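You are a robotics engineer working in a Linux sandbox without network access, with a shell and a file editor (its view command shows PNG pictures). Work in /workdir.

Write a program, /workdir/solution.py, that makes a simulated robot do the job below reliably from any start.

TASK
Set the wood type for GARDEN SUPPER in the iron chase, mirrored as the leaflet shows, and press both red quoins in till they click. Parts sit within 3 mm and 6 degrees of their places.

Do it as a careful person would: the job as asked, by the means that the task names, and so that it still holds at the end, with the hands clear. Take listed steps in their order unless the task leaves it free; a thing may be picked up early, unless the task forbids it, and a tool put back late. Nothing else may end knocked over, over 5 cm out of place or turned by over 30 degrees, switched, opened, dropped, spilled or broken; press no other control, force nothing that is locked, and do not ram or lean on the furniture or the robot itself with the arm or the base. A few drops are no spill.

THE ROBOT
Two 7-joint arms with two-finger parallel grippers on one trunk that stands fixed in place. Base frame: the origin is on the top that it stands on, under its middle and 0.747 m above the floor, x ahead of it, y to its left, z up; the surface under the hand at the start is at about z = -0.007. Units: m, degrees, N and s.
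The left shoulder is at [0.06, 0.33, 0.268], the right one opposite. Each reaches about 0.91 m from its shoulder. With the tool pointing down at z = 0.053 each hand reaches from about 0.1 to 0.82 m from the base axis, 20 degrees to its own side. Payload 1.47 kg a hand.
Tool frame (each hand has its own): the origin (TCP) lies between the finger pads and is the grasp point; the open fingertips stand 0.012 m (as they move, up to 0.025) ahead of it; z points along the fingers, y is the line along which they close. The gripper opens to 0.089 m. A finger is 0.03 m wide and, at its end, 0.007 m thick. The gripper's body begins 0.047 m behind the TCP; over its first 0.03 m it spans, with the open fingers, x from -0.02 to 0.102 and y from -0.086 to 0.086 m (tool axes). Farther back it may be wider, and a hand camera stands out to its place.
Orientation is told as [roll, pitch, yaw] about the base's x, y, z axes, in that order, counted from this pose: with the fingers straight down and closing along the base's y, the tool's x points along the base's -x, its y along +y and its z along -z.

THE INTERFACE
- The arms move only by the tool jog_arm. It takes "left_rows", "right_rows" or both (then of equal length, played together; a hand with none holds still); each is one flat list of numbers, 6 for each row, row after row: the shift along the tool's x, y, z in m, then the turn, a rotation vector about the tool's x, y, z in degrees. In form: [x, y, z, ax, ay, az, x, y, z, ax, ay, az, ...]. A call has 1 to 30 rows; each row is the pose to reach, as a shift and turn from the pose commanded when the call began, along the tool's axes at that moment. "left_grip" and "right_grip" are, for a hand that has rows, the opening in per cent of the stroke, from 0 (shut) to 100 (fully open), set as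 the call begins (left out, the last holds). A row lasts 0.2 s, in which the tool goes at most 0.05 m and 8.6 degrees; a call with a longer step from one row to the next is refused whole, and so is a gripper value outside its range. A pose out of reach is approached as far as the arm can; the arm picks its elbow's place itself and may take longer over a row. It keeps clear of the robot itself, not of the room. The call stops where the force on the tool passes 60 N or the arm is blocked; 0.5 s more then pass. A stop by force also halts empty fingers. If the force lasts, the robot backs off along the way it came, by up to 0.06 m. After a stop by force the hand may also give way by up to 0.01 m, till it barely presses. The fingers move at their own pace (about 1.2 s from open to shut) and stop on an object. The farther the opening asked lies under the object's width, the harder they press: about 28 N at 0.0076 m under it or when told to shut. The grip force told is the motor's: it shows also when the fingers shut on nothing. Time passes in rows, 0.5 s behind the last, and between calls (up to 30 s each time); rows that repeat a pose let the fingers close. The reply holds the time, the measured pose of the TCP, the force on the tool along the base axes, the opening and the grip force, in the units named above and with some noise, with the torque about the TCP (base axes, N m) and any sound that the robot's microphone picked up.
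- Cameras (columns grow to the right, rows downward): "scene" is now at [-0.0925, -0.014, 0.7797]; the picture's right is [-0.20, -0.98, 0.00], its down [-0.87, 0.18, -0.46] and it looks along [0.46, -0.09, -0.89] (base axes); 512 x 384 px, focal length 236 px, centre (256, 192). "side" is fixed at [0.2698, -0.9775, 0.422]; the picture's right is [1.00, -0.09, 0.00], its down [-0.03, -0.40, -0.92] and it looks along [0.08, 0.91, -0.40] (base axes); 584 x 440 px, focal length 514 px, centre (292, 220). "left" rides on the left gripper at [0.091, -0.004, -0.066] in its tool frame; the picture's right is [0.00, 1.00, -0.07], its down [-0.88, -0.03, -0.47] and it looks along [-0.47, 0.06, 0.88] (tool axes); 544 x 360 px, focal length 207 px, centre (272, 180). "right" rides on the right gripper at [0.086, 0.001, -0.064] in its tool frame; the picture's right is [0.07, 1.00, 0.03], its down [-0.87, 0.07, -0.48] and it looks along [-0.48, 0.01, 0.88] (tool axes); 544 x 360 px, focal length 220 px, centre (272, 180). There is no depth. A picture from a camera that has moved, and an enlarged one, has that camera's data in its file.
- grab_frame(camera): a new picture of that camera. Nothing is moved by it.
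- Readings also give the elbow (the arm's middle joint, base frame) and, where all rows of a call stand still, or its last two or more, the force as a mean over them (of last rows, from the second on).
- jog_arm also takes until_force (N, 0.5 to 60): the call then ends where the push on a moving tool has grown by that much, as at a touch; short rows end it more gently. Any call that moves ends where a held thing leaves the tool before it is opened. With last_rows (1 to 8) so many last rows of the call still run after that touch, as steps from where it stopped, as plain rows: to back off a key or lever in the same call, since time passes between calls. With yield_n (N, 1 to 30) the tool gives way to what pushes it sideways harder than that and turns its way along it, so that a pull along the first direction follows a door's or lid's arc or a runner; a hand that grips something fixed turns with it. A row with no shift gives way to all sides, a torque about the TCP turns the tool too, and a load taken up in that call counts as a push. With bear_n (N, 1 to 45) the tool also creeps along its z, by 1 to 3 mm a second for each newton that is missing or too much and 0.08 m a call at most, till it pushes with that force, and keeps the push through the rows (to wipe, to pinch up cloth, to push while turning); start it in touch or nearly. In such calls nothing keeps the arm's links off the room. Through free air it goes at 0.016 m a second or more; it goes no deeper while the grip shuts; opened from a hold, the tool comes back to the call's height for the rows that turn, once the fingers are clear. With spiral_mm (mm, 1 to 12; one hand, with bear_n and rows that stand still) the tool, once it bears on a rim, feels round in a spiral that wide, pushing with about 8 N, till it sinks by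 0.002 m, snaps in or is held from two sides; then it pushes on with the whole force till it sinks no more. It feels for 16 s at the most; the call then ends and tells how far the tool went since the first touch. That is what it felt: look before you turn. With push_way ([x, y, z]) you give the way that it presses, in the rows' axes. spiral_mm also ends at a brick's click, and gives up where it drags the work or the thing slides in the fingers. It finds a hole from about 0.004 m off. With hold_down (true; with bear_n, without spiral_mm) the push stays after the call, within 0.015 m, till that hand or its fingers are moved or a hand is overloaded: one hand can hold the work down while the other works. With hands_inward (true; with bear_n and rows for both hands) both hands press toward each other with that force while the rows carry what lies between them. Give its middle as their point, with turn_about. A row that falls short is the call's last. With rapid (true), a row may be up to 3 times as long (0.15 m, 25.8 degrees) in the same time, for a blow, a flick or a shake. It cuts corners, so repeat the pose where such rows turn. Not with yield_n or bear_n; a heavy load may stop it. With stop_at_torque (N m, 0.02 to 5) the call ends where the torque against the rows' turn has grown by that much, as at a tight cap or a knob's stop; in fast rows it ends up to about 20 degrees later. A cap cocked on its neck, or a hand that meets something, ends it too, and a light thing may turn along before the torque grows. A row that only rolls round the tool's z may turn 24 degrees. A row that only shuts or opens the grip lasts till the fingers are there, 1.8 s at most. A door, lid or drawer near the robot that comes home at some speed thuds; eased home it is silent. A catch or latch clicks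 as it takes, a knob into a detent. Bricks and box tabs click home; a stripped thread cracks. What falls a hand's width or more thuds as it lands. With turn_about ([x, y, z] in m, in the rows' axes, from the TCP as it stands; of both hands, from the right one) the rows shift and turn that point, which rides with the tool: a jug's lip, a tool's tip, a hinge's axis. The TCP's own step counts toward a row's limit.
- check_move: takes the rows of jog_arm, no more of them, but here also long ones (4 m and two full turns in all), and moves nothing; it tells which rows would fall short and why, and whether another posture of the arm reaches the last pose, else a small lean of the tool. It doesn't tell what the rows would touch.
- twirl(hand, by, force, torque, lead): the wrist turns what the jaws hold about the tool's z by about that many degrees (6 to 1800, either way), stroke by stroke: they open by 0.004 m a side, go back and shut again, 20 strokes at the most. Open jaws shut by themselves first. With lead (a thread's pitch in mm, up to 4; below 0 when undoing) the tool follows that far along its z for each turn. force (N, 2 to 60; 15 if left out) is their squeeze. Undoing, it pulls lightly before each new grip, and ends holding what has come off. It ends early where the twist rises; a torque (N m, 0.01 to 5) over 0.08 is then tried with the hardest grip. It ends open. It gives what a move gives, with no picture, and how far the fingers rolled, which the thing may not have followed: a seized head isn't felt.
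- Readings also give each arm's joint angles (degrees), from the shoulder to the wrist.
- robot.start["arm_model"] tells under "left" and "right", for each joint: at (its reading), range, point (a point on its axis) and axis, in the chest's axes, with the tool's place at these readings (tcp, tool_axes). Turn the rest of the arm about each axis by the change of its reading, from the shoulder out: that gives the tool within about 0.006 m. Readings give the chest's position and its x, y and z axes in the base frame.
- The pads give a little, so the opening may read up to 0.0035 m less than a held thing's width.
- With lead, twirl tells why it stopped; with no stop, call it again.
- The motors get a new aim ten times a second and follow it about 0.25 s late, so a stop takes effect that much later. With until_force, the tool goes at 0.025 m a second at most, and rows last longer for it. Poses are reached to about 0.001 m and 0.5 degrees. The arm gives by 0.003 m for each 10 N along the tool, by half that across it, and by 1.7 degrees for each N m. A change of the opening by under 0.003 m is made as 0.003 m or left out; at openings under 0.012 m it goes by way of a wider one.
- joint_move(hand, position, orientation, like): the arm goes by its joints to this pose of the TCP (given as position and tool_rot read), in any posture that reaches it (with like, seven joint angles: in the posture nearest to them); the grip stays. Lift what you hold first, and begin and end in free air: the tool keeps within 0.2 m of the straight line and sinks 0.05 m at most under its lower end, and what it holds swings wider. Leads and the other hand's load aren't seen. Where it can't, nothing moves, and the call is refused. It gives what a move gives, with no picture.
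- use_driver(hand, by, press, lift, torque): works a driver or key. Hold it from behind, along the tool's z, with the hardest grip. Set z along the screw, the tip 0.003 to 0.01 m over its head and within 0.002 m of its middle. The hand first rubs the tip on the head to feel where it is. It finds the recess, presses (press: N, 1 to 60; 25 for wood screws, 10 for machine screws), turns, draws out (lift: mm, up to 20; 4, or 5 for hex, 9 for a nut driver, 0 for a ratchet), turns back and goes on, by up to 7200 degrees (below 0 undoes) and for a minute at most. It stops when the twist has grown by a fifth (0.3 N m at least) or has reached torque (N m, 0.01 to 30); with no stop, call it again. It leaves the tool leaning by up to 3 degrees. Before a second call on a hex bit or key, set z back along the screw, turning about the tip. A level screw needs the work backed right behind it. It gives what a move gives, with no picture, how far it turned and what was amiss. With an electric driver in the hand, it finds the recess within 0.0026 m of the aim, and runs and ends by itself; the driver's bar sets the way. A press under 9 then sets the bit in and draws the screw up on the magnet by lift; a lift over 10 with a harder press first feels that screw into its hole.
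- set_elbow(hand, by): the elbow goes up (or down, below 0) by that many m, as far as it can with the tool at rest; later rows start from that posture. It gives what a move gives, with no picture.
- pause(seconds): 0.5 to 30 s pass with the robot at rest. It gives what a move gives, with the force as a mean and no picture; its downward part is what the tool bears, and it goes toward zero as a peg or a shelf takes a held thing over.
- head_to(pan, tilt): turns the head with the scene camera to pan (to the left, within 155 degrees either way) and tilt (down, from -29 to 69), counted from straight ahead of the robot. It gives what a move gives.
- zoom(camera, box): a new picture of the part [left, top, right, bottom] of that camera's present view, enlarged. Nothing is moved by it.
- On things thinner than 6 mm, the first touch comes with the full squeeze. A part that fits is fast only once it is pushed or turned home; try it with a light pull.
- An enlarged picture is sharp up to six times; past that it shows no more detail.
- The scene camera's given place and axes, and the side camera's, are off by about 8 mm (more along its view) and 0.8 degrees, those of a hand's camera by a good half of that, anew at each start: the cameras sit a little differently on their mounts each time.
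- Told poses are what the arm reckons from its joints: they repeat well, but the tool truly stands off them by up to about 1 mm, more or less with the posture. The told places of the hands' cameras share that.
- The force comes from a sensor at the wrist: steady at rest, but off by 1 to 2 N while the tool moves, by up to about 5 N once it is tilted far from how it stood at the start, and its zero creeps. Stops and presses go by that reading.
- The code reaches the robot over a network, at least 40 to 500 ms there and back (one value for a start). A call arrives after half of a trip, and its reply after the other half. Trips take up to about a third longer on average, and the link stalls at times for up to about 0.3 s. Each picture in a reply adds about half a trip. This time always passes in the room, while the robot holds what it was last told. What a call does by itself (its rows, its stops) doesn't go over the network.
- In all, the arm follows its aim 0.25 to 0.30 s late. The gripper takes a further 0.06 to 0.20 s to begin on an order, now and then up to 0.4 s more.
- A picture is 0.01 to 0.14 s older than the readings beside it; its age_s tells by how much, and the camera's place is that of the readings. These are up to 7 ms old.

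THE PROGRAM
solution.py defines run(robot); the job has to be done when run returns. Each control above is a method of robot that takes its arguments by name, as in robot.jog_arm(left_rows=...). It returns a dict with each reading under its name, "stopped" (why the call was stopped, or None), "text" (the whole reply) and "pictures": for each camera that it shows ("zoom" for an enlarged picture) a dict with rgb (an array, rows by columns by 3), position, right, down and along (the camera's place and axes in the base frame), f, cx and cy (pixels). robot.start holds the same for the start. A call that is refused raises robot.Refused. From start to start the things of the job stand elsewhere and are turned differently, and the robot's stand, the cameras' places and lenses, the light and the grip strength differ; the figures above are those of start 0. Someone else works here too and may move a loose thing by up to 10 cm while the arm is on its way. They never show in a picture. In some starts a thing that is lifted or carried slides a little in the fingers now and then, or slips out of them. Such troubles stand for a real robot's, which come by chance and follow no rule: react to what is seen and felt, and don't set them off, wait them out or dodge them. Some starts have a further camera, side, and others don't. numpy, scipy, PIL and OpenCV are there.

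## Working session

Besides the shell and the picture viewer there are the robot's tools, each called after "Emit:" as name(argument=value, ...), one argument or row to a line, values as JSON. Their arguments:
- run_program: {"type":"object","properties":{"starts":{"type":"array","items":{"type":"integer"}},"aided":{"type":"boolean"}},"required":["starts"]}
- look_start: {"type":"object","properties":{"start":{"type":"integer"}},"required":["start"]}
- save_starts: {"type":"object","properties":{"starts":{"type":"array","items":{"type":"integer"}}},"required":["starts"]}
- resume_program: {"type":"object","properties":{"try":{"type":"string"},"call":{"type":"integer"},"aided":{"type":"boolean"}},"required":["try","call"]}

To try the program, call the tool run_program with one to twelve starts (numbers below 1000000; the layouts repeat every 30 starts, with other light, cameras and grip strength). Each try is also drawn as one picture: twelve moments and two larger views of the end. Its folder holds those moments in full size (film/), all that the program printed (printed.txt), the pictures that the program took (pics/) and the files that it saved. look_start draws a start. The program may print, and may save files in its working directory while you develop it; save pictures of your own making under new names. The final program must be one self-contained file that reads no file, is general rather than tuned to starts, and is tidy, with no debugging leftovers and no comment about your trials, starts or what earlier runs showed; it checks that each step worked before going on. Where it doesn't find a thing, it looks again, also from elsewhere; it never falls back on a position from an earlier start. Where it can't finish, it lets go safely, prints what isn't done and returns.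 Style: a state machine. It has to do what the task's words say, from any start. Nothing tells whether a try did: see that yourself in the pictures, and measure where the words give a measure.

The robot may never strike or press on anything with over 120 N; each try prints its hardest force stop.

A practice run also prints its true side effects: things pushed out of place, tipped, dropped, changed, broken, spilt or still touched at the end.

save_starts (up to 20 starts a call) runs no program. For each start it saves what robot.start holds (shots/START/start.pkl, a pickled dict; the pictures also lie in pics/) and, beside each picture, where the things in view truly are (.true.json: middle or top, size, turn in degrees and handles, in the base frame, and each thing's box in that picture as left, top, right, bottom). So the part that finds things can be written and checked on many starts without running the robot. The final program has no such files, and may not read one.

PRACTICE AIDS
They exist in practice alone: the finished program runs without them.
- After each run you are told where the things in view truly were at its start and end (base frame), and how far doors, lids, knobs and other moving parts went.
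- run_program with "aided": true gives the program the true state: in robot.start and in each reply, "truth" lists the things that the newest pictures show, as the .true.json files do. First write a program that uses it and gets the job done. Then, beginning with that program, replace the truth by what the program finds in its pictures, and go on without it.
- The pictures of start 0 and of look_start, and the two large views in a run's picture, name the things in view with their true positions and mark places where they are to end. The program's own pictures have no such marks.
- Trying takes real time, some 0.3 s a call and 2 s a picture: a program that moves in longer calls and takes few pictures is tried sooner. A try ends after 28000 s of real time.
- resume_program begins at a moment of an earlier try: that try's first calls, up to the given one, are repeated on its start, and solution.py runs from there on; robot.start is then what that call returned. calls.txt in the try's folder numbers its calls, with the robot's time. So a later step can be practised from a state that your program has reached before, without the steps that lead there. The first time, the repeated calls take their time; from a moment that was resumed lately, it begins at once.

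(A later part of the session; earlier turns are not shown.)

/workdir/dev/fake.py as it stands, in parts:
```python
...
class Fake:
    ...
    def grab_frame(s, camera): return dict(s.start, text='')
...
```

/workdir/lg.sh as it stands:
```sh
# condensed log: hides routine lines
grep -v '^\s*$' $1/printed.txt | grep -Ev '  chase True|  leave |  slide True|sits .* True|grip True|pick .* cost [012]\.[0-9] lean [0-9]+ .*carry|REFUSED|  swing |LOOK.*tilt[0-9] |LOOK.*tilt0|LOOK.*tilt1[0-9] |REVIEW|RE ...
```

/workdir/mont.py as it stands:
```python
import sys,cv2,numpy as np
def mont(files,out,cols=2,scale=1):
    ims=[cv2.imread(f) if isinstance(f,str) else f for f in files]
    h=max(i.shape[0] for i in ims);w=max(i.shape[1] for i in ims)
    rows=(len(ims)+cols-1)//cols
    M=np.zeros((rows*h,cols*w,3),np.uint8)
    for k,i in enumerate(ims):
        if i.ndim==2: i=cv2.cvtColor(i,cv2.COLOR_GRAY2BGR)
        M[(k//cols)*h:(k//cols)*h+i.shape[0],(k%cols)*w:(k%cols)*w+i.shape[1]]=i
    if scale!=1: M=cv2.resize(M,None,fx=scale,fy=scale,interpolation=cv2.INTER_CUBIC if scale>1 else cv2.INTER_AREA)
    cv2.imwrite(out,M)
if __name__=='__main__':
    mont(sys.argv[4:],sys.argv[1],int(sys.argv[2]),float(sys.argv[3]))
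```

```bash
cd /workdir && cat src/d_find.py
```

```text
# ---------------------------------------------------------------- finding the parts

class Part:
    """A part as it was seen. `faced` tells that its top face was seen, so the pose is known in full."""

    def __init__(self, shape, pose, score, faced=True):
        self.shape, self.kind, self.pose, self.score, self.faced = shape, shape.kind, pose, score, faced

    @property
    def box(self):
        return self.shape.bounds.moved(self.pose)

    @property
    def upright(self):
        return self.faced and self.pose[2, 2] > 0.8

    @property
    def credible(self):
        return self.score > 0.7

    def coincides(self, other):
        """Whether both are sightings of one thing."""
        return any(a.box.distance([*b.pose[:2, 3], a.pose[2, 3]]) < 1 * MM for a, b in ((self, other), (other, self)))


def distinct(parts):
    kept = []
    for part in sorted(parts, key=lambda p: -p.score):
        if not any(part.coincides(other) for other in kept):
            kept.append(part)
    return kept


def level_map(view, z, step):
    """The view laid out on the level z: the picture, where it is valid, and each pixel's place."""
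    corners = view.on_level(np.array([(0, 0), (0, 1), (1, 0), (1, 1)]) * (view.size - 1), z)
    corners = np.clip(corners, *(view.on_level(view.size / 2, z) + [[-0.3], [0.3]]))
    low, high = corners.min(axis=0), corners.max(axis=0)
    x, y = np.meshgrid(np.arange(low[0], high[0], step), np.arange(low[1], high[1], step))
    places = np.dstack([x, y, np.full_like(x, z)])
    return view.sample(view.project(places)), view.shows(places.reshape(-1, 3)).reshape(x.shape), places


def peaks(values, width, least, most):
    """Row and column of the highest local maxima."""
    rows, columns = np.nonzero((values == ndimage.maximum_filter(values, width)) & (values > least))
    return sorted(zip(rows, columns), key=lambda at: -values[at])[:most]


TEMPLATE_STEP = 1.25 * MM


@lru_cache(maxsize=None)
def glyph_templates(slope):
    """Every glyph at every turn as seen along y with that slope, in groups of one window size."""
    groups = []
    for width, kinds in ((32, [kind for kind in GLYPHS if kind != "leaf"]), (48, ["leaf"])):
        ticks = (np.arange(2 * width) - width + 0.5) * TEMPLATE_STEP / 2
        grid = np.dstack(np.meshgrid(ticks, ticks))
        labels, patterns, masks = [], [], []
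        for kind in kinds:
            shape = part_shape(kind, 1.0)
            for angle in range(0, 180, 5) if shape.reversible else range(0, 360, 10):
                axes = turn(z=angle)[:2, :2]
                ink, wood = (cv2.resize(cv2.GaussianBlur(m.astype(np.float32), (0, 0), 1.0), (width, width),
                                        interpolation=cv2.INTER_AREA).ravel()
                             for m in shape.face_seen(grid @ axes, np.array([0, slope]) @ axes))
                mask = (ink + wood > 0.75).astype(np.float32)
                labels.append((kind, angle))
                patterns.append(unit((wood - wood @ mask / mask.sum()) * mask))
                masks.append(mask)
        groups.append((width, labels, np.array(patterns), np.array(masks)))
    return groups


def glyph_guesses(view, point, normal, scale):
    """Template matches on the plane through a point, as (correlation, kind, pose of the glyph's top)."""
    sight = point - view.eye
    if unit(sight) @ normal > -0.35:
        return []
    away = unit(sight - normal * (sight @ normal) + np.cross(normal, (1e-6, 2e-6, 3e-6)))
    plane = shift(*point)
    plane[:3, :3] = np.stack([np.cross(away, normal), away, normal], axis=1)
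    step, guesses = TEMPLATE_STEP * scale, []
    for width, labels, patterns, masks in glyph_templates(min(2, round(-2 * (sight @ away) / (sight @ normal)) / 2)):
        slack = width // 3
        side = width + 2 * slack
        patch = woodness(view.flatten(plane, 2 * side, 2 * side, step / 2))
        patch = cv2.resize(patch - patch.mean(), (side, side), interpolation=cv2.INTER_AREA)
        windows = np.lib.stride_tricks.sliding_window_view(patch, (width, width)).reshape(-1, width * width)
        area = masks.sum(axis=1)
        scatter = windows ** 2 @ masks.T - (windows @ masks.T) ** 2 / area
        match = windows @ patterns.T / np.sqrt(np.maximum(scatter, 0) + 0.03 ** 2 * area)
        for i in np.argsort(-match.max(axis=0))[:6]:
            row, column = np.array(divmod(match[:, i].argmax(), 2 * slack + 1)) - slack
            kind, angle = labels[i]
            guesses.append((match[:, i].max(), kind, plane @ shift(column * step, row * step) @ turn(z=angle)))
    return guesses


def glyph_match(view, shape, pose, screens=()):
    """Correlation of the picture with the face of a block at that pose."""
    eye = apply(inv(pose), view.eye)
    x, y = np.meshgrid(*(np.arange(-h, h, 0.5 * MM) for h in shape.half[:2]))
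    points = np.stack([x.ravel(), y.ravel(), np.full(x.size, shape.half[2] + shape.relief)], axis=1)
    ink, wood = shape.face_seen(points, (points - eye)[:, :2] / (eye - points)[:, 2:])
    points = apply(pose, points)
    used = (ink | wood) & view.shows(points, screens)
    if eye[2] < 0 or used.mean() < 0.5:
        return 0.0
    seen, expected = woodness(view.colours(points[used])), wood[used] * 1.0
    return np.mean((seen - seen.mean()) * expected) / (np.hypot(seen.std(), 0.03) * expected.std() + 1e-9)


def fit_part(views, shape, pose, reach, loose, screens=()):
    """The part, moved onto the edges in the views and scored."""
    pose, share = fit_edges(views, shape, pose, reach, loose, screens)
    if shape.relief:
        return Part(shape, pose, 0.7 * max(glyph_match(view, shape, pose, screens) for view in views) + 0.3 * share)
    return Part(shape, pose, outline_match(views, shape, pose, screens))


def best_of(parts, least=-1.0):
    return max((part for part in parts if part is not None and part.score > least), key=lambda p: p.score, default=None)


def body_colours(views, shape, pose):
    points = apply(pose, grid((-0.85, -0.4, 0, 0.4, 0.85), (-0.6, 0.6), (-0.6, 0.6)) * shape.half)
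    return np.concatenate([view.colours(points) for view in views])


def identify_block(view, point, normals, scale):
    """The block whose glyph lies near that point and faces about one of these ways, or None."""
    guesses = glyph_guesses(view, point, normals[0], scale)
    if max((guess[0] for guess in guesses), default=0) < 0.45:
        return None
    for normal in normals[1:]:
        guesses += glyph_guesses(view, point, normal, scale)
    guesses.sort(key=lambda guess: -guess[0])
    tried, found = [], []
    for match, kind, top in guesses:
        if match < max(0.6, guesses[0][0] - 0.12) or len(tried) == 4:
            break
        shape = part_shape(kind, scale)
        if any(kind == k and (shape.reversible or top[:3, 0] @ t[:3, 0] > 0.7) for k, t in tried):
            continue
        tried.append((kind, top))
        found.append(fit_part([view], shape, top @ shift(z=-shape.half[2] - shape.relief), 2 * MM, (5, 5, 4, 6, 6, 8)))
    return best_of(found, 0.68)


def confirm_block(views, view, block):
    """A block that was found in one of the views, fitted to them all; None if they disagree."""
    shape, ray = block.shape, unit(block.pose[:3, 3] - view.eye)
    others = [other for other in views if other is not view]
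    top = shift(z=shape.half[2] + shape.relief)
    square = resting_frames(block.pose)[0]
    fits = []
    for guess in (block.pose, levelled(block.pose @ top @ square) @ inv(top @ square)):
        guess = max((shift(*ray * d * MM) @ guess for d in sorted(np.arange(-15, 16, 1.5), key=abs)),
                    key=lambda pose: sum(glyph_match(other, shape, pose) for other in others))
        fits.append(fit_part(views, shape, guess, 2.5 * MM, (6, 6, 6, 12, 12, 12)))
    return best_of(fits, 0.72)


def find_blocks(view, ground, scale):
    """Blocks that stand with the glyph up, level or leaning."""
    picture, valid, places = level_map(view, ground + 3 * MM + 23.3 * MM * scale, 1.0 * MM)
    wood = cv2.GaussianBlur(woodness(picture), (0, 0), 0.9)
    dy, dx = np.gradient(wood) * ndimage.binary_erosion(valid, iterations=3)
    weight = 1 / (dx * dx + dy * dy + 0.06 ** 2)
    xx, xy, yy = (cv2.GaussianBlur(product * weight, (0, 0), 8) for product in (dx * dx, dx * dy, dy * dy))
    busy = (xx + yy) / 2 - np.hypot((xx - yy) / 2, xy)
    normals = unit(np.array([(0, 0, 1), (0.28, 0, 1), (-0.28, 0, 1), (0, 0.28, 1), (0, -0.28, 1)]))
    blocks = []
    for at in peaks(busy * valid, 13, 0.025, 24):
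        if all(block.box.distance(places[at] - (0, 0, 8 * MM)) > 0 for block in blocks):
            block = identify_block(view, places[at], normals, scale)
            blocks += [block] * (block is not None)
    return blocks


def strip_guesses(view, ground, scale):
    """Poses of dark bars of a strip's size, best first."""
    step = 1.0 * MM
    half = part_shape("strip", scale).half
    top = ground + 4 * MM + 2 * half[2]
    picture, valid, places = level_map(view, top, step)
    shade = cv2.GaussianBlur(np.log(picture[..., 1] + picture[..., 2] + 10), (0, 0), 1.0)
    slopes = np.dstack(np.gradient(shade)[::-1]) * ndimage.binary_erosion(valid, iterations=3)[..., None]
    side = int(np.hypot(*valid.shape))
    middle = (np.array(valid.shape[::-1]) - 1) / 2
    origin = places[0, 0] + (*middle * step, 0)
    length, width = round(2 * half[0] / step), 2 * half[1] / step
    rows, guesses = np.arange(side), []
    for angle in np.arange(0, 180, 2.5):
        plane = shift(*origin) @ turn(z=angle)
        warp = np.c_[plane[:2, :2], middle - plane[:2, :2] @ [side / 2, side / 2]]
        along, across = (np.tanh(cv2.warpAffine((slopes @ plane[:2, k]).astype(np.float32), warp, (side, side),
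                                                flags=cv2.WARP_INVERSE_MAP | cv2.INTER_LINEAR) / 0.07) for k in (0, 1))
        runs = cv2.blur(across * (1 - 0.7 * abs(along)), (length // 3, 1))
        rises, falls = (cv2.dilate(sign * runs, np.ones((3, 1))) for sign in (1, -1))
        eye = apply(inv(plane), view.eye) / step
        flank = (eye[1] + side / 2 - rows) * 2 * half[2] / (view.eye[2] - ground)
        upper, lower = (np.clip(np.round(rows + sign * (width / 2 + np.maximum(sign * flank, 0))), 0, side - 1).astype(int)
                        for sign in (1, -1))
        bar = np.minimum(rises[upper], falls[lower])
        thirds = [np.roll(bar, k * (length // 3), axis=1) for k in (-1, 0, 1)]
        score = (np.min(thirds, axis=0) + np.mean(thirds, axis=0)) / 2
        if score.max() > 0.25:
            for row, column in peaks(score, 25, 0.25, 4):
                place = shift((column - side / 2) * step, (row - side / 2) * step, -half[2])
                guesses.append(Part(part_shape("strip", scale), plane @ place, score[row, column]))
    return [guess.pose for guess in distinct(guesses)[:8]]


def fit_strip(views, shape, guess, ground):
    """The strip that lies along a guess, or beside it, as the guess may be its shadow; or None."""
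    stereo = len(views) > 1
    guess = placed(levelled(guess), (*guess[:2, 3], ground + shape.half[2]))
    turns = [turn(z=yaw) @ turn(y=pitch) for yaw in np.arange(-3.75, 4, 1.25) for pitch in ((-3, 0, 3) if stereo else [0])]
    offsets = grid(np.arange(-24, 25, 2), np.arange(-21, 22, 1.5), (0, 3, 6, 9) if stereo else [4]) * MM @ guess[:3, :3].T
    scores = sweep(views, [Box(guess @ one, shape.half) for one in turns], offsets, 1.0 * MM)
    loose = (3, 3, 3, 6, 6, 2) if stereo else (3, 3, 2, 1, 1, 2)
    strip = best_of(fit_part(views, shape, shift(*offset) @ guess @ turns[number], 1.5 * MM, loose)
                    for number, offset in best_places(scores, offsets, 6 if stereo else 3, 4 * MM))
    if strip and stereo:
        on_edge = shift(z=-1 * MM) @ strip.pose @ turn(x=90)
        strip = best_of([fit_part(views, shape, on_edge, 2 * MM, loose)], strip.score + 0.1) or strip
    if strip is None or strip.score < 0.5 or np.median(woodness(body_colours(views, shape, strip.pose), 1.0)) < 0.15:
        return None
    return strip


def stripe_seen(view, shape, pose):
    """Whether the top face of a quoin at that pose shows and bears the stripe."""
    if unit(apply(inv(pose), view.eye) - (0, 0, shape.half[2]))[2] < 0.2:
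        return False
    x = np.linspace(-0.8, 0.8, 15) * STRIPE_HALF[0] * shape.scale
    lanes = [np.median(redness(view.colours(apply(pose, np.c_[x, 0 * x + y * MM, 0 * x + shape.half[2]]))))
             for y in range(-7, 8)]
    return min(lanes[4:11]) < min(max(lanes[:4]), max(lanes[11:])) * 0.5


def find_quoins(views, ground, scale):
    """Quoins on any face."""
    shape, quoins = part_shape("quoin", scale), []
    rests = [turn(z=angle) @ roll for angle in (0, -20, 20) for roll in (turn(), turn(x=90))]
    for patch, length, _ in red_patches(views[0], ground + 12 * MM, 3e-4, 32e-4):
        if not 0.04 < length < 0.09 or any(quoin.box.distance(patch[:3, 3]) < 0 for quoin in quoins):
            continue
        fits = [fit_edges(views, Silhouette(shape), patch @ rest, 6 * MM, (6, 6, 5, 6, 6, 10)) for rest in rests]
        pose, share = max(fits, key=lambda fit: fit[1])
        colours = body_colours(views, shape, pose)
        orange = np.median(colours[:, 1] - colours[:, 2]) > 0.12 * np.median(colours[:, 0])
        if share < 0.5 or orange or np.percentile(redness(colours), 70) < 0.45:
            continue
        faces = [pose @ turn(x=angle) for angle in (0, 90, 180, 270)]
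        faced = best_of(fit_part(views, shape, face, 2.5 * MM, (4, 4, 4, 8, 8, 5))
                        for face in faces if any(stripe_seen(view, shape, face) for view in views))
        quoins.append(faced or Part(shape, pose, share, faced=False))
    return quoins


def find_tumbled(views, shapes, middle, radius, grounds, known):
    """A block of one of these shapes that lies near a point with its glyph to the side or down, or None."""
    rests = [(shape, turn(z=yaw) @ roll) for shape in shapes for yaw in range(0, 180, 9)
             for roll in (turn(x=90), turn(y=90), turn(x=180))]
    rests = [(shape, shift(*middle[:2], -apply(rest, shape.bounds.corners())[:, 2].min()) @ rest) for shape, rest in rests]
    offsets = grid(*[np.arange(-radius, radius, 2.5 * MM)] * 2, grounds)
    spots = offsets + (*middle[:2], 12 * MM)
    wooden = np.mean([woodness(view.colours(spots), 1.0) > 0.35 for view in views], axis=0) > 0.6
    offsets = offsets[np.all([wooden] + [box.distance(spots) > 5 * MM for box in known], axis=0)]
    if not len(offsets):
        return None
    scores = sweep(views, [Box(pose, shape.half).reframed(resting_frames(pose)[0]) for shape, pose in rests],
                   offsets, 1.5 * MM)
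    plain = []
    for number, offset in best_places(scores, offsets, 8, 5 * MM):
        shape, pose = rests[number]
        pose, _ = fit_edges(views, Silhouette(shape), shift(*offset) @ pose, 3 * MM, (4, 4, 3, 5, 5, 8))
        plain.append(Part(shape, pose, outline_match(views, Silhouette(shape), pose), faced=False))
    block = best_of(plain, 0.45)
    if block is None:
        return None
    faced = []
    for view, face in itertools.product(views, np.vstack([np.eye(3), -np.eye(3)])):
        middle = apply(block.box.pose, face * block.box.half)
        seen = identify_block(view, middle, [block.pose[:3, :3] @ face], block.shape.scale)
        faced.append(seen and confirm_block(views, view, seen))
    return best_of(faced) or block


def find_parts(views, ground, scale, strips=()):
    """The parts in one view, or in several views of one place. `strips` are poses where to expect one."""
    parts = []
    for view in views:
        for block in find_blocks(view, ground, scale):
            if len(views) == 1:
                parts.append(block)
            elif not any(part and part.kind == block.kind and part.coincides(block) for part in parts):
                parts.append(confirm_block(views, view, block))
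    parts += find_quoins(views, ground, scale)
    for guess in (*strips, *(strip_guesses(views[0], ground, scale) if len(views) == 1 else ())):
        parts.append(fit_strip(views, part_shape("strip", scale), guess, ground))
    return distinct(part for part in parts if part)
```

```bash
cd /workdir && grep -v '^\s*$' runs/022_start18/printed.txt | awk -F'|' '$1>=353&&$1<=402' | cut -c1-260 | head -40
```

```text
356|754 LOOK strip (row 2, place 1) -> strip 0.99 [ 171 -375    2] yaw89 tilt0 err[-0.3 -0.3 -1. ] y-1 T0
363|772   pick right cost 2.7 lean 30 open 7.0 w 88.4/14.5 -> inspect
367|776 LOOK strip (row 2, place 1) -> strip 0.99 [ 171 -375    2] yaw89 tilt0 err[-0.4 -0.3 -0.8] y-1 T0
374|796   pick right cost 2.6 lean 30 open 7.0 w 88.9/14.5 -> inspect
378|803 LOOK strip (row 2, place 1) -> strip 1.00 [ 171 -375    3] yaw89 tilt0 err[-0.4 -0.  -0.5] y-1 T0
383|820   SHORT check_move right hand would fall short: row 1 (row 1: the arm would meet the robot's body; short by 0.043 m and 0.0 degrees; no clear posture reaches the last pose from here)
383|820   pick right cost 3.1 lean 45 open 7.0 w 88.9/14.5 -> inspect
389|826 LOOK strip (row 2, place 1) -> strip 0.98 [ 170 -375    2] yaw89 tilt0 err[-0.5 -0.3 -1. ] y-1 T0
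392|835   SHORT check_move right hand would fall short: row 1 (row 1: the arm would meet the robot's body; short by 0.014 m and 0.0 degrees; no clear posture reaches the last pose from here; it doe
392|835   pick right cost 3.3 lean 45 open 7.0 w 88.9/14.5 -> inspect
397|841 LOOK strip (row 2, place 1) -> strip 0.97 [ 171 -375    2] yaw89 tilt0 err[-0.5 -0.3 -0.8] y-1 T0
401|853   SHORT check_move right hand would fall short: row 1 (row 1: the arm would meet the robot's body; short by 0.005 m and 0.0 degrees; no clear posture reaches the last pose from here; it doe
401|853   pick right cost 3.5 lean 60 open 7.0 w 88.9/14.5 -> inspect
```

```bash
cd /workdir && sh lg.sh runs/022_start14 | grep -v NOGO | tail -50 | cut -c1-130; echo; sh lg.sh runs/022_start10 | grep -v NOGO | tail -22 | cut -c1-130
```

```text
1504|3255 LOOK R 5.1 -> R 0.90 [401 161   7] yaw153 tilt90 UNFACED err[-0.4 -0.6 -1.1] y-57 T90
1510|3269   pick left cost 0.8 lean 0 open 7.0 w 28.1/28.1 -> put_aside
1533|3315   tumbled [400.5 160.8   6.8] R 0.92 [400 161   7] yaw-153 tilt91 UNFACED err[-0.2 -0.7 -1.3] y-3 T90
1533|3315 LOOK R 5.1 -> R 0.92 [400 161   7] yaw-153 tilt91 UNFACED err[-0.2 -0.7 -1.3] y-3 T90
1539|3330   pick left cost 0.8 lean 1 open 7.0 w 28.1/28.1 -> put_aside
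1562|3376   tumbled [400.2 160.7   6.5] R 0.90 [401 161   7] yaw75 tilt90 UNFACED err[-0.  -0.4 -1.2] y-135 T90
1562|3376 LOOK R 5.1 -> R 0.90 [401 161   7] yaw75 tilt90 UNFACED err[-0.  -0.4 -1.2] y-135 T90
1568|3391   pick left cost 0.8 lean 0 open 7.0 w 28.1/28.1 -> put_aside
1591|3438   tumbled [400.6 161.    7.2] R 0.90 [400 161   7] yaw-138 tilt90 UNFACED err[-0.5 -0.5 -1.2] y12 T90
1591|3438 LOOK R 5.1 -> R 0.90 [400 161   7] yaw-138 tilt90 UNFACED err[-0.5 -0.5 -1.2] y12 T90
1597|3453   pick left cost 0.8 lean 0 open 7.0 w 28.1/28.1 -> put_aside
1620|3500   tumbled [399.8 161.2   6.8] R 0.86 [400 161   7] yaw-178 tilt90 UNFACED err[-0.3 -0.6 -1.2] y-28 T90
1620|3500 LOOK R 5.1 -> R 0.86 [400 161   7] yaw-178 tilt90 UNFACED err[-0.3 -0.6 -1.2] y-28 T90
1626|3515   pick left cost 0.8 lean 0 open 7.0 w 28.1/28.1 -> put_aside
1649|3562   tumbled [400.1 160.4   6.7] R 0.87 [400 160   7] yaw-149 tilt90 UNFACED err[-0.7 -1.  -1.3] y1 T90
1649|3562 LOOK R 5.1 -> R 0.87 [400 160   7] yaw-149 tilt90 UNFACED err[-0.7 -1.  -1.3] y1 T90
1655|3577   pick left cost 0.8 lean 0 open 7.0 w 28.1/28.1 -> put_aside
1678|3624   tumbled [400.  160.9   8.9] R 0.91 [400 161   7] yaw123 tilt90 UNFACED err[-0.7 -0.7 -1.2] y-87 T90
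1678|3624 LOOK R 5.1 -> R 0.91 [400 161   7] yaw123 tilt90 UNFACED err[-0.7 -0.7 -1.2] y-87 T90
1684|3639   pick left cost 0.8 lean 0 open 7.0 w 28.1/28.1 -> put_aside
de_views
    view = self.bench.look(self.bench.arms_for(pose[:3, 3]), spot, way, margin)
  File "solution.py", line 1462, in look
    if self.travel(arm, pose):
       ~~~~~~~~~~~^^^^^^^^^^^
  File "solution.py", line 1345, in travel
    return self._go(arm, goal, load)
           ~~~~~~~~^^^^^^^^^^^^^^^^^
  File "solution.py", line 2308, in g
    r = f(self, *a, **k); after(self, r, b, *a, **k); return r
  File "solution.py", line 1358, in _go
    if free and all(self._swing(arm, *swing) for swing in swings):
                ~~~^^^^^^^^^^^^^^^^^^^^^^^^^^^^^^^^^^^^^^^^^^^^^^
  File "solution.py", line 1358, in <genexpr>
    if free and all(self._swing(arm, *swing) for swing in swings):
                    ~~~~~~~~~~~^^^^^^^^^^^^^
  File "solution.py", line 1384, in _swing
    stopped = arm.swing(pose, joints)
  File "solution.py", line 2308, in g
    r = f(self, *a, **k); after(self, r, b, *a, **k); return r
  File "solution.py", line 1195, in swing
    stopped = self.link.call("joint_move", hand=self.name, position=pose[:3, 3].tolist(),
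              ~~~~~~~~~~~~~~^^^^^^^^^^^^^^^^^^^^^^^^^^^^^^^^^^^^^^^^^^^^^^^^^^^^^^^^^^^^^
                             orientation=angles.tolist(), like=joints.tolist())["stopped"]
                             ^^^^^^^^^^^^^^^^^^^^^^^^^^^^^^^^^^^^^^^^^^^^^^^^^^
  File "solution.py", line 2375, in limited
    if NCALL[0] > LIMIT: raise RuntimeError('call limit')
                         ^^^^^^^^^^^^^^^^^^^^^^^^^^^^^^^^
RuntimeError: call limit
real 3781 cpu 1014 set 11

384|838   pick left cost 0.6 lean 0 open 7.0 w 31.2/31.3 -> put_aside
396|858   CHECK_ROW
462|993   DROP strip 2.1 [277.5 -35.6  48.7]
708|1460   DROP P 5.4 [45.6 47.6 86.9]
721|1492   pick left cost 0.8 lean 0 open 7.0 w 31.2/31.3 -> put_aside
733|1510   CHECK_ROW
769|1577   pick left cost 1.1 lean 30 open 7.0 w 31.2/31.3 -> put_aside
789|1610   DROP U 5.5 [51.5 -2.9 86.2]
806|1666   tumbled [293.7  41.4   7.4] U 0.83 [247  54  15] yaw-21 tilt90 err[-0.7 -0.  -0.1] y135 T90
806|1666 LOOK U 5.5 -> U 0.83 [247  54  15] yaw-21 tilt90 err[-0.7 -0.  -0.1] y135 T90
812|1682   pick left cost 1.0 lean 0 open 7.0 w 24.5/24.3 -> put_aside
834|1736   tumbled [179.6 -32.5   5.1] U 0.75 [180 -33   6] yaw-119 tilt92 err[-0.1  0.1 -0.5] y-179 T90
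834|1736 LOOK U 5.5 -> U 0.75 [180 -33   6] yaw-119 tilt92 err[-0.1  0.1 -0.5] y-179 T90
834|1736   CHECK_ROW
853|1775   tumbled [180.5 -32.8   5.5] U 0.74 [181 -33   5] yaw-120 tilt91 err[-0.1  0.1 -0.6] y180 T90
853|1775 LOOK U 5.5 -> U 0.74 [181 -33   5] yaw-120 tilt91 err[-0.1  0.1 -0.6] y180 T90
862|1798   pick right cost 2.5 lean 31 open 7.0 w 31.2/31.3 -> put_aside
   ... +5
Stopped: no free spot to put a part down
   ... +5
Not done: U 5.5 is not in its place; S (row 5, place 6) is not in its place; strip (row 6, place 1) is not in its place; quoi
real 1845 cpu 334 set 15
```

```bash
cd /workdir && sed -n '357,376p' runs/022_start18/calls.txt | cut -c1-330; ls runs/022_start18 | grep -v '^v' | head; grep -v '^\s*$' runs/022_start10/printed.txt | awk -F'|' '$1>=856&&$1<=900' | cut -c1-250 | head -14
```

```text
357 762.1 s joint_move
358 762.4 s check_move
359 764.2 s jog_arm
360 767.4 s jog_arm
361 768.4 s jog_arm
362 769.6 s jog_arm
363 771.6 s jog_arm
364 774.0 s joint_move
365 774.2 s zoom
366 776.4 s joint_move
367 776.7 s zoom
368 786.9 s joint_move
369 787.2 s check_move
370 789.1 s jog_arm
371 792.1 s jog_arm
372 793.2 s jog_arm
373 794.4 s jog_arm
374 796.2 s jog_arm
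375 800.1 s joint_move
376 800.4 s zoom
calls.txt
film
film.png
meta.pkl
pics
printed.txt
solution.py
862|1798   pick right cost 2.5 lean 31 open 7.0 w 31.2/31.3 -> put_aside
862|1798   PUT_ASIDE
863|1800   REFUSED ('joint_move',) it found no way there; nothing moved
863|1800   swing refused [ 40.6 -19.8  50.  164.1 147.3  -2.4  65.2] [ 31.3 -20.2   0.  153.1   0.   47.1  85.5] [ 40.6 -19.8  50.  164.1 147.3  -2.4  65.2]
865|1802   REFUSED ('joint_move',) it found no way there; nothing moved
865|1802   swing refused [ -2.7  -7.6  90.  146.2 130.2  -9.4  77. ] [  0.  -23.    0.  149.9   0.   53.2 126.8] [ -2.7  -7.6  90.  146.2 130.2  -9.4  77. ]
865|1802   NOGO right [ 389.1 -116.8   55.7] [ -2.7  -7.6  90.  146.2 130.2  -9.4  77. ] [ 62.   50.5 -25.   87.5  -2.5 101.8 155.8]
865|1802   REFUSED ('joint_move',) it found no way there; nothing moved
865|1802   swing refused [ -2.7  -7.6  90.  146.2 130.2  -9.4  77. ] [ 31.3 -20.2   0.  153.1   0.   47.1  76.8] [ -2.7  -7.6  90.  146.2 130.2  -9.4  77. ]
865|1802   NOGO right [ 409.1 -136.8   55.7] [ -2.7  -7.6  90.  146.2 130.2  -9.4  77. ] [ 40.2  47.7   0.   86.6 -17.6 103.6 165.5]
865|1802   REFUSED ('joint_move',) it found no way there; nothing moved
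865|1802   swing refused [ -2.7  -7.6  90.  146.2 130.2  -9.4  77. ] [ 31.3 -20.2   0.  153.1   0.   47.1  76.8] [ -2.7  -7.6  90.  146.2 130.2  -9.4  77. ]
865|1802   NOGO right [ 400.  -134.4   55.7] [ -2.7  -7.6  90.  146.2 130.2  -9.4  77. ] [ 50.3  37.5   0.  105.8 -33.6  89.8 157.6]
865|1802   REFUSED ('joint_move',) it found no way there; nothing moved
```

```bash
cd /workdir && cat dev/fake.py; cat dev/smoke.py; cat dev/ed.py
```

```text
import pickle, sys, numpy as np
sys.path.insert(0, '/workdir/dev')
from sol import *
np.set_printoptions(precision=3, suppress=True, linewidth=200)
class Fake:
    class Refused(Exception): pass
    def __init__(s, n): s.start = pickle.load(open('/workdir/shots/%d/start.pkl' % n, 'rb'))
    def grab_frame(s, camera): return dict(s.start, text='')
def arms(n=0):
    link = Link(Fake(n)); return link, [Arm(link, k) for k in ('left', 'right')]
def load_run(path):
    M = pickle.load(open(path + '/meta.pkl', 'rb'))
    def view(i):
        m = M['views'][i]
        return View(dict(m['pic'], rgb=cv2.imread(path + '/v%04d.png' % i)[:, :, ::-1]), m['mount'], [Box(*s) for s in m['screens']])
    return M, view
def draw(v, parts, color=(0, 255, 0)):
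    im = np.clip(v.rgb[:, :, ::-1], 0, 255).astype(np.uint8).copy()
    for p in parts:
        for q in v.project(apply(p.pose, p.shape.outline(apply(inv(p.pose), v.eye), False)[0])): cv2.circle(im, (int(q[0] + .5), int(q[1] + .5)), 0, color, -1)
    return im
import sys; sys.path.insert(0,'/workdir/dev')
from fake import *
import time
np.set_printoptions(precision=0)
link,A=arms(2); b=Bench(A); b.chase=shift(.372,-.066,.008)@turn(z=-85); b.table=-.001; b.slots=lay_out(1.0)
v=View(Fake(2).start['pictures']['scene']); b.set_backdrop(find_leaflet(v,b.chase,b.table))
for s in b.slots[:9]: s.filled=s.pose
def test(name,kind,pose):
    t=time.time(); p=Part(part_shape(kind,1.0),pose,1); b.loose=[p]
    g=moving_grasp(b,p,[]); print(name,len(b.strays()),end=' ')
    if g is None: print(None); return
    b.loose=[]; r=next(resting_places(b,g,v),None)
    print(g.arm.name,'%.1f'%g.cost,None if r is None else (r[:3,3]*1e3,rotvec(inv(levelled(r))@r)), end=' ')
    if r is not None:
        goal=shift(z=.035)@r@g.grip; print(len(list(b._routes(g.arm,goal,g.arm.solve(goal),hand_spheres(g.width)))),end=' ')
    print('%.1fs'%(time.time()-t))
test('edge strip','strip',shift(.3,-.3,.007)@turn(z=30)@turn(x=90))
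test('strip on type','strip',b.chase@shift(0,.03,.03)@turn(z=30))
test('edge strip in chase','strip',b.chase@shift(0,-.04,.007)@turn(x=90))
test('E in chase','E',b.chase@shift(0,-.03,.0105)@turn(z=30))
test('E corner','E',b.chase@shift(.06,-.055,.0105))
test('E side corner','E',b.chase@shift(.058,-.055,.010)@turn(y=90))
test('E by leaf','E',b.chase@shift(-.04,-.011,.010)@turn(y=90))
test('E by leaf and wall','E',b.chase@shift(-.06,-.011,.010)@turn(y=90))
test('daisy side','daisy',b.chase@shift(.035,.012,.010)@turn(x=90))
test('leaf side','leaf',b.chase@shift(.043,.015,.010)@turn(x=90))
test('leaf down','leaf',b.chase@shift(-.04,-.006,.013)@turn(x=180))

def sub(f, a, b):
    s = open(f).read(); assert s.count(a) == 1, (f, a, s.count(a)); open(f, 'w').write(s.replace(a, b))
def between(f, a, b, new):
    s = open(f).read(); i = s.index(a); j = s.index(b, i) if b else len(s); open(f, 'w').write(s[:i] + new + s[j:])
A,B,C,D,E,F,G,H = ['/workdir/src/' + n + '.py' for n in 'a_base b_shapes c_view d_find e_arm f_room g_plan h_job'.split()]
T = '/workdir/dev/tail.py'
```

```bash
cd /workdir && ls runs/022_start18/film | head -20; python3 mont.py /tmp/m.png 2 0.8 runs/022_start18/v0365.png runs/022_start18/v0367.png
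cat > solution.py <<'E'
def run(robot):
    s = robot.start
    print({k: s[k] for k in s if k.startswith('right')})
    rows = []
    for k in range(1, 11): rows += [0, 0, 0.005 * k, 0, 0, 0]
    r = robot.jog_arm(right_rows=rows, until_force=4)
    print(r['text'])
    for c in ('right', 'scene', 'left'): robot.grab_frame(camera=c)
    print(robot.pause(seconds=1)['text'])
E
```

```text
00_0s.png
01_42s.png
02_80s.png
03_144s.png
04_236s.png
05_377s.png
06_522s.png
07_719s.png
08_895s.png
09_1115s.png
10_1316s.png
11_1588s.png
```

View /tmp/m.png

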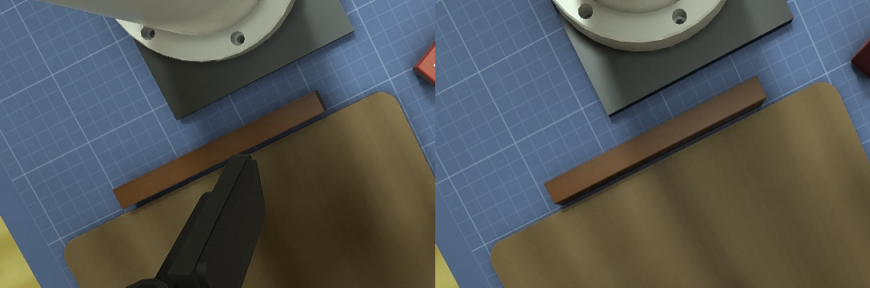

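Emit:
resume_program(
  try="022_start18",
  call=359,
)

```text
start 18: the program ran to its end; ended at 771 s after 5 calls; force stops 0; side effects: forme board r is still touched; picture: runs/023_start18/film.png
truly, at the start (base frame, m): iron chase middle [0.32, -0.078, 0.006], turned -100.0 degrees; letter g block middle [0.188, 0.076, 0.015], turned 50.0 degrees; letter a block middle [0.259, 0.277, 0.015], turned 4.0 degrees; letter r block middle [0.289, -0.307, 0.015], turned -70.0 degrees; letter d block middle [0.224, -0.477, 0.015], turned -104.0 degrees; letter e block middle [0.469, -0.181, 0.008], turned -36.0 degrees; letter n block middle [0.134, 0.226, 0.008], turned -154.0 degrees; spacing strip middle [0.361, -0.328, 0.009], turned 72.0 degrees; leaf block middle [0.435, 0.249, 0.015], turned -160.0 degrees; daisy block middle [0.382, 0.119, 0.015], turned 12.0 degrees; leaf block middle [0.427, -0.361, 0.015], turned 171.0 degrees; spacing strip middle [0.171, -0.375, 0.003], turned 90.0 degrees; letter s block middle [0.358, 0.189, 0.015], turned 21.0 degrees; letter u block middle [0.206, 0.262, 0.015], turned -142.0 degrees; letter p block middle [0.252, 0.108, 0.015], turned -110.0 degrees; letter p block middle [0.479, -0.064, 0.008], turned 148.0 degrees
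truly, at the end (base frame, m): iron chase middle [0.32, -0.078, 0.006], turned -100.0 degrees; letter g block middle [0.366, -0.146, 0.018], turned -100.0 degrees; letter a block middle [0.369, -0.121, 0.018], turned -100.0 degrees; letter r block middle [0.374, -0.096, 0.018], turned -100.0 degrees; letter d block middle [0.378, -0.072, 0.018], turned -100.0 degrees; letter e block middle [0.381, -0.05, 0.018], turned -100.0 degrees; letter n block middle [0.386, -0.028, 0.018], turned -100.0 degrees; spacing strip middle [0.421, -0.277, 0.009], turned -178.0 degrees; leaf block middle [0.435, 0.249, 0.015], turned -160.0 degrees; daisy block middle [0.382, 0.119, 0.015], turned 12.0 degrees; leaf block middle [0.427, -0.361, 0.014], turned 171.0 degrees; spacing strip middle [0.171, -0.375, 0.003], turned 90.0 degrees; letter s block middle [0.358, 0.189, 0.015], turned 21.0 degrees; letter u block middle [0.206, 0.262, 0.015], turned -142.0 degrees; letter p block middle [0.252, 0.108, 0.015], turned -110.0 degrees; letter p block middle [0.479, -0.064, 0.008], turned 148.0 degrees
{'right_position': [0.1699, -0.4526, 0.071], 'right_tool_rot': [0.1, 29.9, -90.3], 'right_ft_force': [-0.2, -0.7, 0.5], 'right_mean force': [-0.18, -0.59, 0.45], 'right_torque': [0.05, 0.01, -0.01], 'right_gripper_width': 0.0289, 'right_grasp_force': 0.1, 'right_joint angles': [-63.7, -20.8, -0.6, 166.4, 14.2, 62.4, -163.6], 'right_elbow': [0.0351, -0.281, 0.5607], "right joints allow a turn about the tool's z of": [360.0, -10.0]}
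clock: 767.8
left_position: [0.3102, 0.3997, 0.3985]
left_tool_rot: [-0.1, -0.1, -179.8]
left_ft_force: [-0.4, -0.6, 0.3]
left_torque: [0.08, -0.06, -0.01]
left_gripper_width: 0.0889
left_grasp_force: 0.1
left_joint angles: [-16.1, -39.6, 0.4, 122.7, 0.1, 97.0, -15.6]
left_elbow: [-0.081, 0.289, 0.527]
right_position: [0.1707, -0.43, 0.0316]
right_tool_rot: [0.2, 30.0, -90.3]
right_ft_force: [-0.6, 0.2, 2.1]
right_torque: [0.07, -0.03, -0.02]
right_gripper_width: 0.0289
right_grasp_force: 0.0
right_joint angles: [-60.3, -15.1, -0.2, 171.4, 18.6, 51.7, -165.3]
right_elbow: [0.047, -0.3079, 0.565]
right joints allow a turn about the tool's z of: [350.0, -10.0]
chest position: [-0.0, -0.0002, 0.2679]
chest axes: [[1.0, 0.0, 0.0], [0.0, 1.0, 0.0], [0.0, 0.0, 1.0]]
head pan, tilt: [0.1, 62.0]
stopped in row 10 (right hand): the force on the tool changed by as much as was asked; the commanded pose now lies on the row's line, as far along as the tool got
clock: 771.0
left_position: [0.3102, 0.3997, 0.3985]
left_tool_rot: [-0.1, -0.1, -179.8]
left_ft_force: [-0.3, -0.8, 0.3]
left_mean force: [-0.34, -0.74, 0.26]
left_torque: [0.11, -0.06, -0.01]
left_gripper_width: 0.0889
left_grasp_force: 0.0
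left_joint angles: [-16.1, -39.6, 0.4, 122.7, 0.1, 97.0, -15.6]
left_elbow: [-0.081, 0.289, 0.527]
right_position: [0.1707, -0.4302, 0.0316]
right_tool_rot: [0.2, 29.9, -90.3]
right_ft_force: [-0.3, -0.2, 1.3]
right_mean force: [-0.42, -0.17, 1.28]
right_torque: [0.04, -0.01, -0.01]
right_gripper_width: 0.0289
right_grasp_force: 0.1
right_joint angles: [-60.3, -15.1, -0.2, 171.4, 18.6, 51.7, -165.3]
right_elbow: [0.047, -0.3079, 0.565]
chest position: [-0.0, -0.0002, 0.2679]
chest axes: [[1.0, 0.0, 0.0], [0.0, 1.0, 0.0], [0.0, 0.0, 1.0]]
head pan, tilt: [0.1, 62.0]
```

```bash
cd /workdir && sh lg.sh runs/022_start14 | grep -v NOGO | head -24 | cut -c1-130; ls runs/022_start14 | grep 'v15[0-3]'; python3 mont.py /tmp/m.png 3 0.62 $(ls runs/022_start14/v15[1-3]*.png | tail -8 | head -6)
```

```text
65|131   DROP N 1.1 [-42.5   6.6  83.6]
78|154   pick left cost 1.1 lean 0 open 7.0 w 28.4/28.1 -> put_aside
90|172   CHECK_ROW
100|190   STOP jog_arm stopped in row 4 (left hand): the held thing left the tool
114|222   HEARD heard: thud
128|258   tumbled [378.9 143.6  12.4] N 0.81 [381 129  10] yaw-32 tilt90 err[-0.3 -0.6 -1.1] y-1 T90
128|258 LOOK N 1.1 -> N 0.81 [381 129  10] yaw-32 tilt90 err[-0.3 -0.6 -1.1] y-1 T90
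134|272   pick left cost 2.8 lean 30 open 7.0 w 22.9/23.0 -> put_aside
221|426   STOP joint_move stopped (left hand): the held thing left the tool
237|458   tumbled [422.7 102.7  12.4] R 0.74 [378  92   8] yaw-113 tilt96 UNFACED err[ 0.5  1.1 -0.3] y-162 T180
237|458 LOOK R 1.4 -> R 0.74 [378  92   8] yaw-113 tilt96 UNFACED err[ 0.5  1.1 -0.3] y-162 T180
237|458   CHECK_ROW
326|617   DROP strip 2.1 [-199.6  124.2   47.9]
379|712   DROP leaf 3.1 [28.6 36.6 85.4]
396|761   tumbled [368.4 -40.2  12.4] leaf 0.58 [379 -45  36] yaw99 tilt173 UNFACED
396|761 LOOK leaf 3.1 -> leaf 0.58 [379 -45  36] yaw99 tilt173 UNFACED
406|800   CHECK_ROW
421|834   pick left cost 1.1 lean 30 open 7.0 w 18.8/18.7 -> put_aside
471|925   lower False [ 3.5 -3.5  1.2] [ 3.7 -3.6  8.8] [-0.2 -0.1  0.9]
471|925   BACK_OUT
484|944   CHECK_ROW
517|997 LOOK leaf 3.3 -> None
619|1394   tumbled [325.6 -19.1] leaf 0.78 [285  -1  30] yaw-178 tilt90 err[-1.2 -0.3 -1. ] y-81 T90
633|1439   tumbled [285.1  -1.4  30. ] leaf 0.77 [285  -1  30] yaw167 tilt90 err[-1.2 -0.3 -1. ] y84 T90
v1500.png
v1502.png
v1504.png
v1521.png
v1523.png
v1525.png
v1527.png
v1529.png
v1531.png
v1533.png
```

View /tmp/m.png

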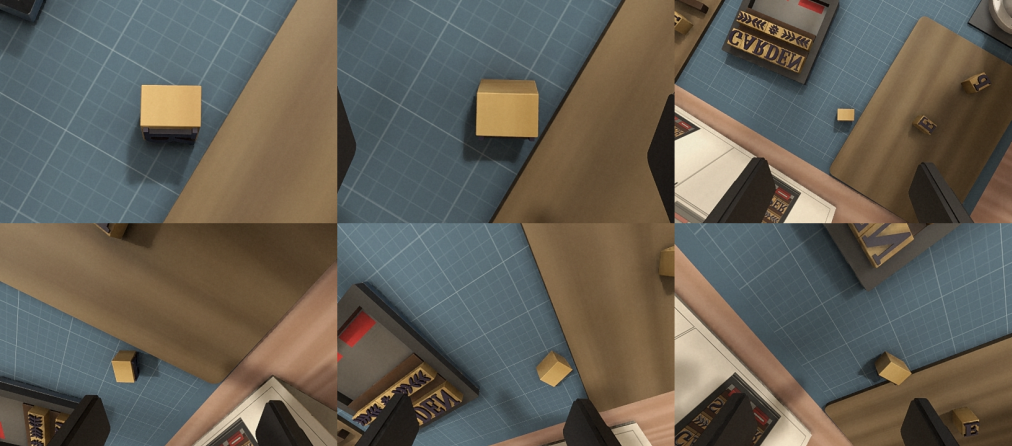

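```bash
cd /workdir && sed -n 1,215p src/c_view.py
```

```text
# ---------------------------------------------------------------- pictures and edge fitting

def redness(rgb):
    return (rgb[..., 0] - rgb[..., 1:].max(axis=-1)) / (rgb[..., 0] + 10)


def woodness(rgb, shade_proof=0.55):
    """High on bare wood and low on a glyph, also in shade and glare."""
    return np.log(rgb[..., 0] + 6) - shade_proof * np.log(rgb[..., 2] + 6)


class View:
    """A picture with its camera. `mount` corrects the told camera pose; `screens` hide what is behind them."""

    def __init__(self, picture, mount=None, screens=()):
        axes = np.stack([picture["right"], picture["down"], picture["along"]], axis=1)
        self.told = shift(*picture["position"])
        self.told[:3, :3] = Rotation.from_matrix(axes).as_matrix()
        self.mount = np.eye(4) if mount is None else mount
        self.screens = list(screens)
        self.focal = picture["f"]
        self.centre = np.array([picture["cx"], picture["cy"]]) - 0.5
        self.rgb = cv2.GaussianBlur(np.asarray(picture["rgb"], np.float32), (0, 0), 0.8)
        self.size = np.array(self.rgb.shape[1::-1])

    @property
    def pose(self):
        return self.told @ self.mount

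    @property
    def eye(self):
        return self.pose[:3, 3]

    def told_from(self, frame):
        """The same view, with all places told in that frame."""
        view = copy.copy(self)
        view.told, view.screens = inv(frame) @ self.told, [box.moved(inv(frame)) for box in self.screens]
        return view

    def project(self, points):
        local = apply(inv(self.pose), points)
        return self.centre + self.focal * local[..., :2] / np.maximum(local[..., 2:], 1e-3)

    def on_level(self, pixels, z):
        """Where the rays of these pixels meet the level z."""
        flat = (np.asarray(pixels, float) - self.centre) / self.focal
        rays = np.concatenate([flat, np.ones_like(flat[..., :1])], axis=-1) @ self.pose[:3, :3].T
        return self.eye + rays * (z - self.eye[2]) / np.minimum(rays[..., 2:], -0.05)

    def pixel_size(self, point):
        return apply(inv(self.pose), point)[2] / self.focal

    def frames(self, points, margin=3):
        pixels = self.project(points)
        return ((pixels >= margin) & (pixels <= self.size - 1 - margin)).all(axis=-1)

    def shows(self, points, screens=()):
        seen = self.frames(points)
        for box in itertools.chain(self.screens, screens):
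            seen &= ~box.hides(points, self.eye)
        return seen

    def sample(self, pixels):
        return cv2.remap(self.rgb, pixels.astype(np.float32), None, cv2.INTER_LINEAR,
                         borderMode=cv2.BORDER_REPLICATE)

    def colours(self, points):
        return self.sample(self.project(points)[None])[0]

    def flatten(self, plane, columns, rows, step):
        """The picture laid out on the x-y plane of a pose: x along the columns, y along the rows."""
        x, y = np.meshgrid(np.arange(columns) - (columns - 1) / 2, np.arange(rows) - (rows - 1) / 2)
        return self.sample(self.project(apply(plane, np.stack([x, y, 0 * x], axis=-1) * step)))


class Edges:
    """The picture's edges that lie nearest to the outline of a shape, searched within `reach` pixels."""

    def __init__(self, view, shape, pose, reach, screens=()):
        points, tangents, tones, lines = shape.outline(apply(inv(pose), view.eye), reach > 4)
        seen = view.shows(apply(pose, points), screens)
        self.share_seen = seen.mean()
        self.points, self.tones, self.lines = points[seen], tones[seen], lines[seen]
        pixels = view.project(apply(pose, self.points))
        along = unit(view.project(apply(pose, self.points + tangents[seen] * 1e-4)) - pixels)
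        self.normals = along[:, ::-1] * [1, -1]
        self.offsets, self.found = np.zeros(len(pixels)), np.zeros(len(pixels), bool)
        if len(pixels):
            self._search(view, pixels, along, reach)
        self.pixels = pixels + self.normals * self.offsets[:, None]

    def _search(self, view, pixels, along, reach):
        steps = np.arange(-np.ceil(2 * reach) - 2, np.ceil(2 * reach) + 3) / 2
        across = pixels[:, None] + steps[None, :, None] * self.normals[:, None]
        profile = np.mean([view.sample(across + k * along[:, None]) for k in (-1.5, 0, 1.5)], axis=0)
        profile = np.dstack([profile, -60 * woodness(profile, 0.8), -60 * woodness(profile, 0.4), 100 * redness(profile)])
        slope = profile[:, 2:] - profile[:, :-2]
        pooled, count = slope.copy(), np.ones(len(slope))
        for k in (-2, -1, 1, 2):
            same = np.roll(self.lines, k) == self.lines
            pooled += np.roll(slope, k, axis=0) * same[:, None, None]
            count += same
        strength = np.choose(self.tones[:, None], [norm(pooled[..., :3]), *np.moveaxis(pooled[..., 3:], -1, 0)])
        strength = strength / count[:, None]
        before, here, after = strength[:, :-2], strength[:, 1:-1], strength[:, 2:]
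        merit = ((here >= before) & (here > after)) * here * np.exp(-(steps[2:-2] / reach) ** 2 * 1.5)
        best = np.arange(len(merit)), merit.argmax(axis=1)
        bend = before[best] - 2 * here[best] + after[best] - 1e-6
        self.offsets = steps[2:-2][best[1]] + np.clip((before[best] - after[best]) / bend, -1, 1) / 4
        self.found = (merit[best] > 0) & (here[best] > 1.0 + 2.0 / np.sqrt(count))

    def hits(self, within=0.9):
        return self.found & (abs(self.offsets) < within)


def fit_edges(views, shape, pose, reach, loose, screens=()):
    """Moves a shape onto the edges in the views, from up to `reach` metres off.

    `loose` tells how far each unknown may be off: x, y, z (mm) and turns about them (degrees), then,
    if given, the size (per cent) and the camera's mount (mm, degrees), which is set in the views.
    Returns the pose, which includes any change of size, and the share of the outline found there.
    """
    spread = np.zeros(13)
    spread[:len(loose)] = loose
    spread *= [MM] * 3 + [np.pi / 180] * 3 + [0.01] + [MM] * 3 + [np.pi / 180] * 3
    gone = np.zeros(13)
    for part in (1, 1, 0.7, 0.5, 0.3, 0.15, 0, 0):
        reaches = [max(2.0, part * reach / view.pixel_size(pose[:3, 3])) for view in views]
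        edges = [Edges(view, shape, pose, r, screens) for view, r in zip(views, reaches)]
        for _ in range(3):
            matrix, pull = np.eye(13), -gone
            for view, edge, r in zip(views, edges, reaches):
                slopes, misses = _edge_equations(view, edge, pose)
                slopes = slopes * spread
                weights = edge.found / (1 + (misses / (0.25 * r)) ** 2) / (0.5 * r) ** 2
                matrix = matrix + slopes.T @ (slopes * weights[:, None])
                pull = pull - slopes.T @ (misses * weights)
            step = np.linalg.solve(matrix, pull)
            gone = gone + step
            step = step * spread
            grow = np.diag([1 + step[6]] * 3 + [1])
            pose = placed(turn(*np.degrees(step[3:6])) @ pose @ grow, pose[:3, 3] + step[:3])
            for view in views:
                view.mount = view.mount @ shift(*step[7:10]) @ turn(*np.degrees(step[10:]))
    hits = np.concatenate([Edges(view, shape, pose, 2.5, screens).hits() for view in views])
    return pose, hits.sum() / max(len(hits), 30)


def _edge_equations(view, edge, pose):
    camera = view.pose
    points = apply(pose, edge.points)
    local = apply(inv(camera), points)
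    misses = ((view.project(points) - edge.pixels) * edge.normals).sum(axis=1)
    depth = -(edge.normals * local[:, :2]).sum(axis=1, keepdims=True) / local[:, 2:]
    by_local = np.hstack([edge.normals, depth]) * view.focal / local[:, 2:]
    by_point = by_local @ camera[:3, :3].T
    arms = points - pose[:3, 3]
    return np.hstack([by_point, np.cross(arms, by_point), (arms * by_point).sum(axis=1, keepdims=True),
                      -by_local, -np.cross(local, by_local)]), misses


def outline_match(views, shape, pose, screens=()):
    """The share of a shape's edges that the pictures show; a short edge counts as much as a long one."""
    shares = []
    for view in views:
        edges = Edges(view, shape, pose, 2.5, screens)
        hits = edges.hits(max(1.0, 0.35 * MM / view.pixel_size(pose[:3, 3])))
        shares += [hits[edges.lines == line].mean() for line in set(edges.lines) if (edges.lines == line).sum() > 2]
    return sum(shares) / max(len(shares), 4 * len(views))


def edge_maps(view, point, slack):
    """How clearly each pixel lies within `slack` of an edge, for 12 directions; and the maps' scale."""
    shrink = min(1.0, view.pixel_size(point) / (0.5 * MM))
    dy, dx = np.gradient(np.log(cv2.resize(view.rgb, None, fx=shrink, fy=shrink, interpolation=cv2.INTER_AREA) + 12),
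                         axis=(0, 1))
    x, y = np.meshgrid(np.arange(-4, 5), np.arange(-4, 5))
    maps = []
    for angle in np.arange(12) * np.pi / 12:
        cos, sin = np.cos(angle), np.sin(angle)
        line = np.exp(-(x * cos + y * sin) ** 2 - (x * x + y * y) / 16)
        maps.append(norm(cv2.filter2D(dx * cos + dy * sin, -1, line / line.sum())))
    maps = np.array(maps, np.float32)
    maps = np.maximum(maps - np.roll(maps, 6, axis=0), 0) / (maps + 0.03)
    spread = np.ones((2 * int(slack * shrink / view.pixel_size(point)) + 1,) * 2)
    return np.array([(one + cv2.dilate(one, spread)) / 2 for one in maps]), shrink


def sweep(views, boxes, offsets, slack):
    """Slides boxes by the offsets. Returns, for each box and offset, how well the rim of its z face lies on edges."""
    scores = np.zeros((len(boxes), len(offsets)))
    for view in views:
        maps, shrink = edge_maps(view, boxes[0].pose[:3, 3], slack)
        maps = np.pad(maps, ((0, 0), (1, 1), (1, 1)))
        moves = (offsets @ view.pose[:3, :3]).T.astype(np.float32)
        for score, box in zip(scores, boxes):
            rim = [line_points(a, b, np.sqrt(norm(b - a) * 0.6 * MM)) for a, b in rectangle((0, 0), box.half[:2], box.half[2])]
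            points, ways = join_lines(rim)[:2]
            along = view.project(apply(box.pose, points + ways * MM)) - view.project(apply(box.pose, points))
            directions = np.round(np.arctan2(along[:, :1], -along[:, 1:]) * 12 / np.pi).astype(int) % 12
            local = apply(inv(view.pose) @ box.pose, points).T.astype(np.float32)[:, :, None] + moves[:, None]
            columns, rows = (np.clip((local[k] / local[2] * view.focal + float(view.centre[k]) + 0.5) * shrink + 1,
                                     0, maps.shape[2 - k] - 1).astype(int) for k in (0, 1))
            score += maps[directions, rows, columns].mean(axis=0) / len(views)
    return scores


def best_places(scores, offsets, count, spacing):
    """The best (box number, offset) pairs of a sweep that lie that far from each other."""
    best, places = scores.max(axis=0), []
    while len(places) < count and best.max() > 0:
        at = best.argmax()
        places.append((scores[:, at].argmax(), offsets[at]))
```

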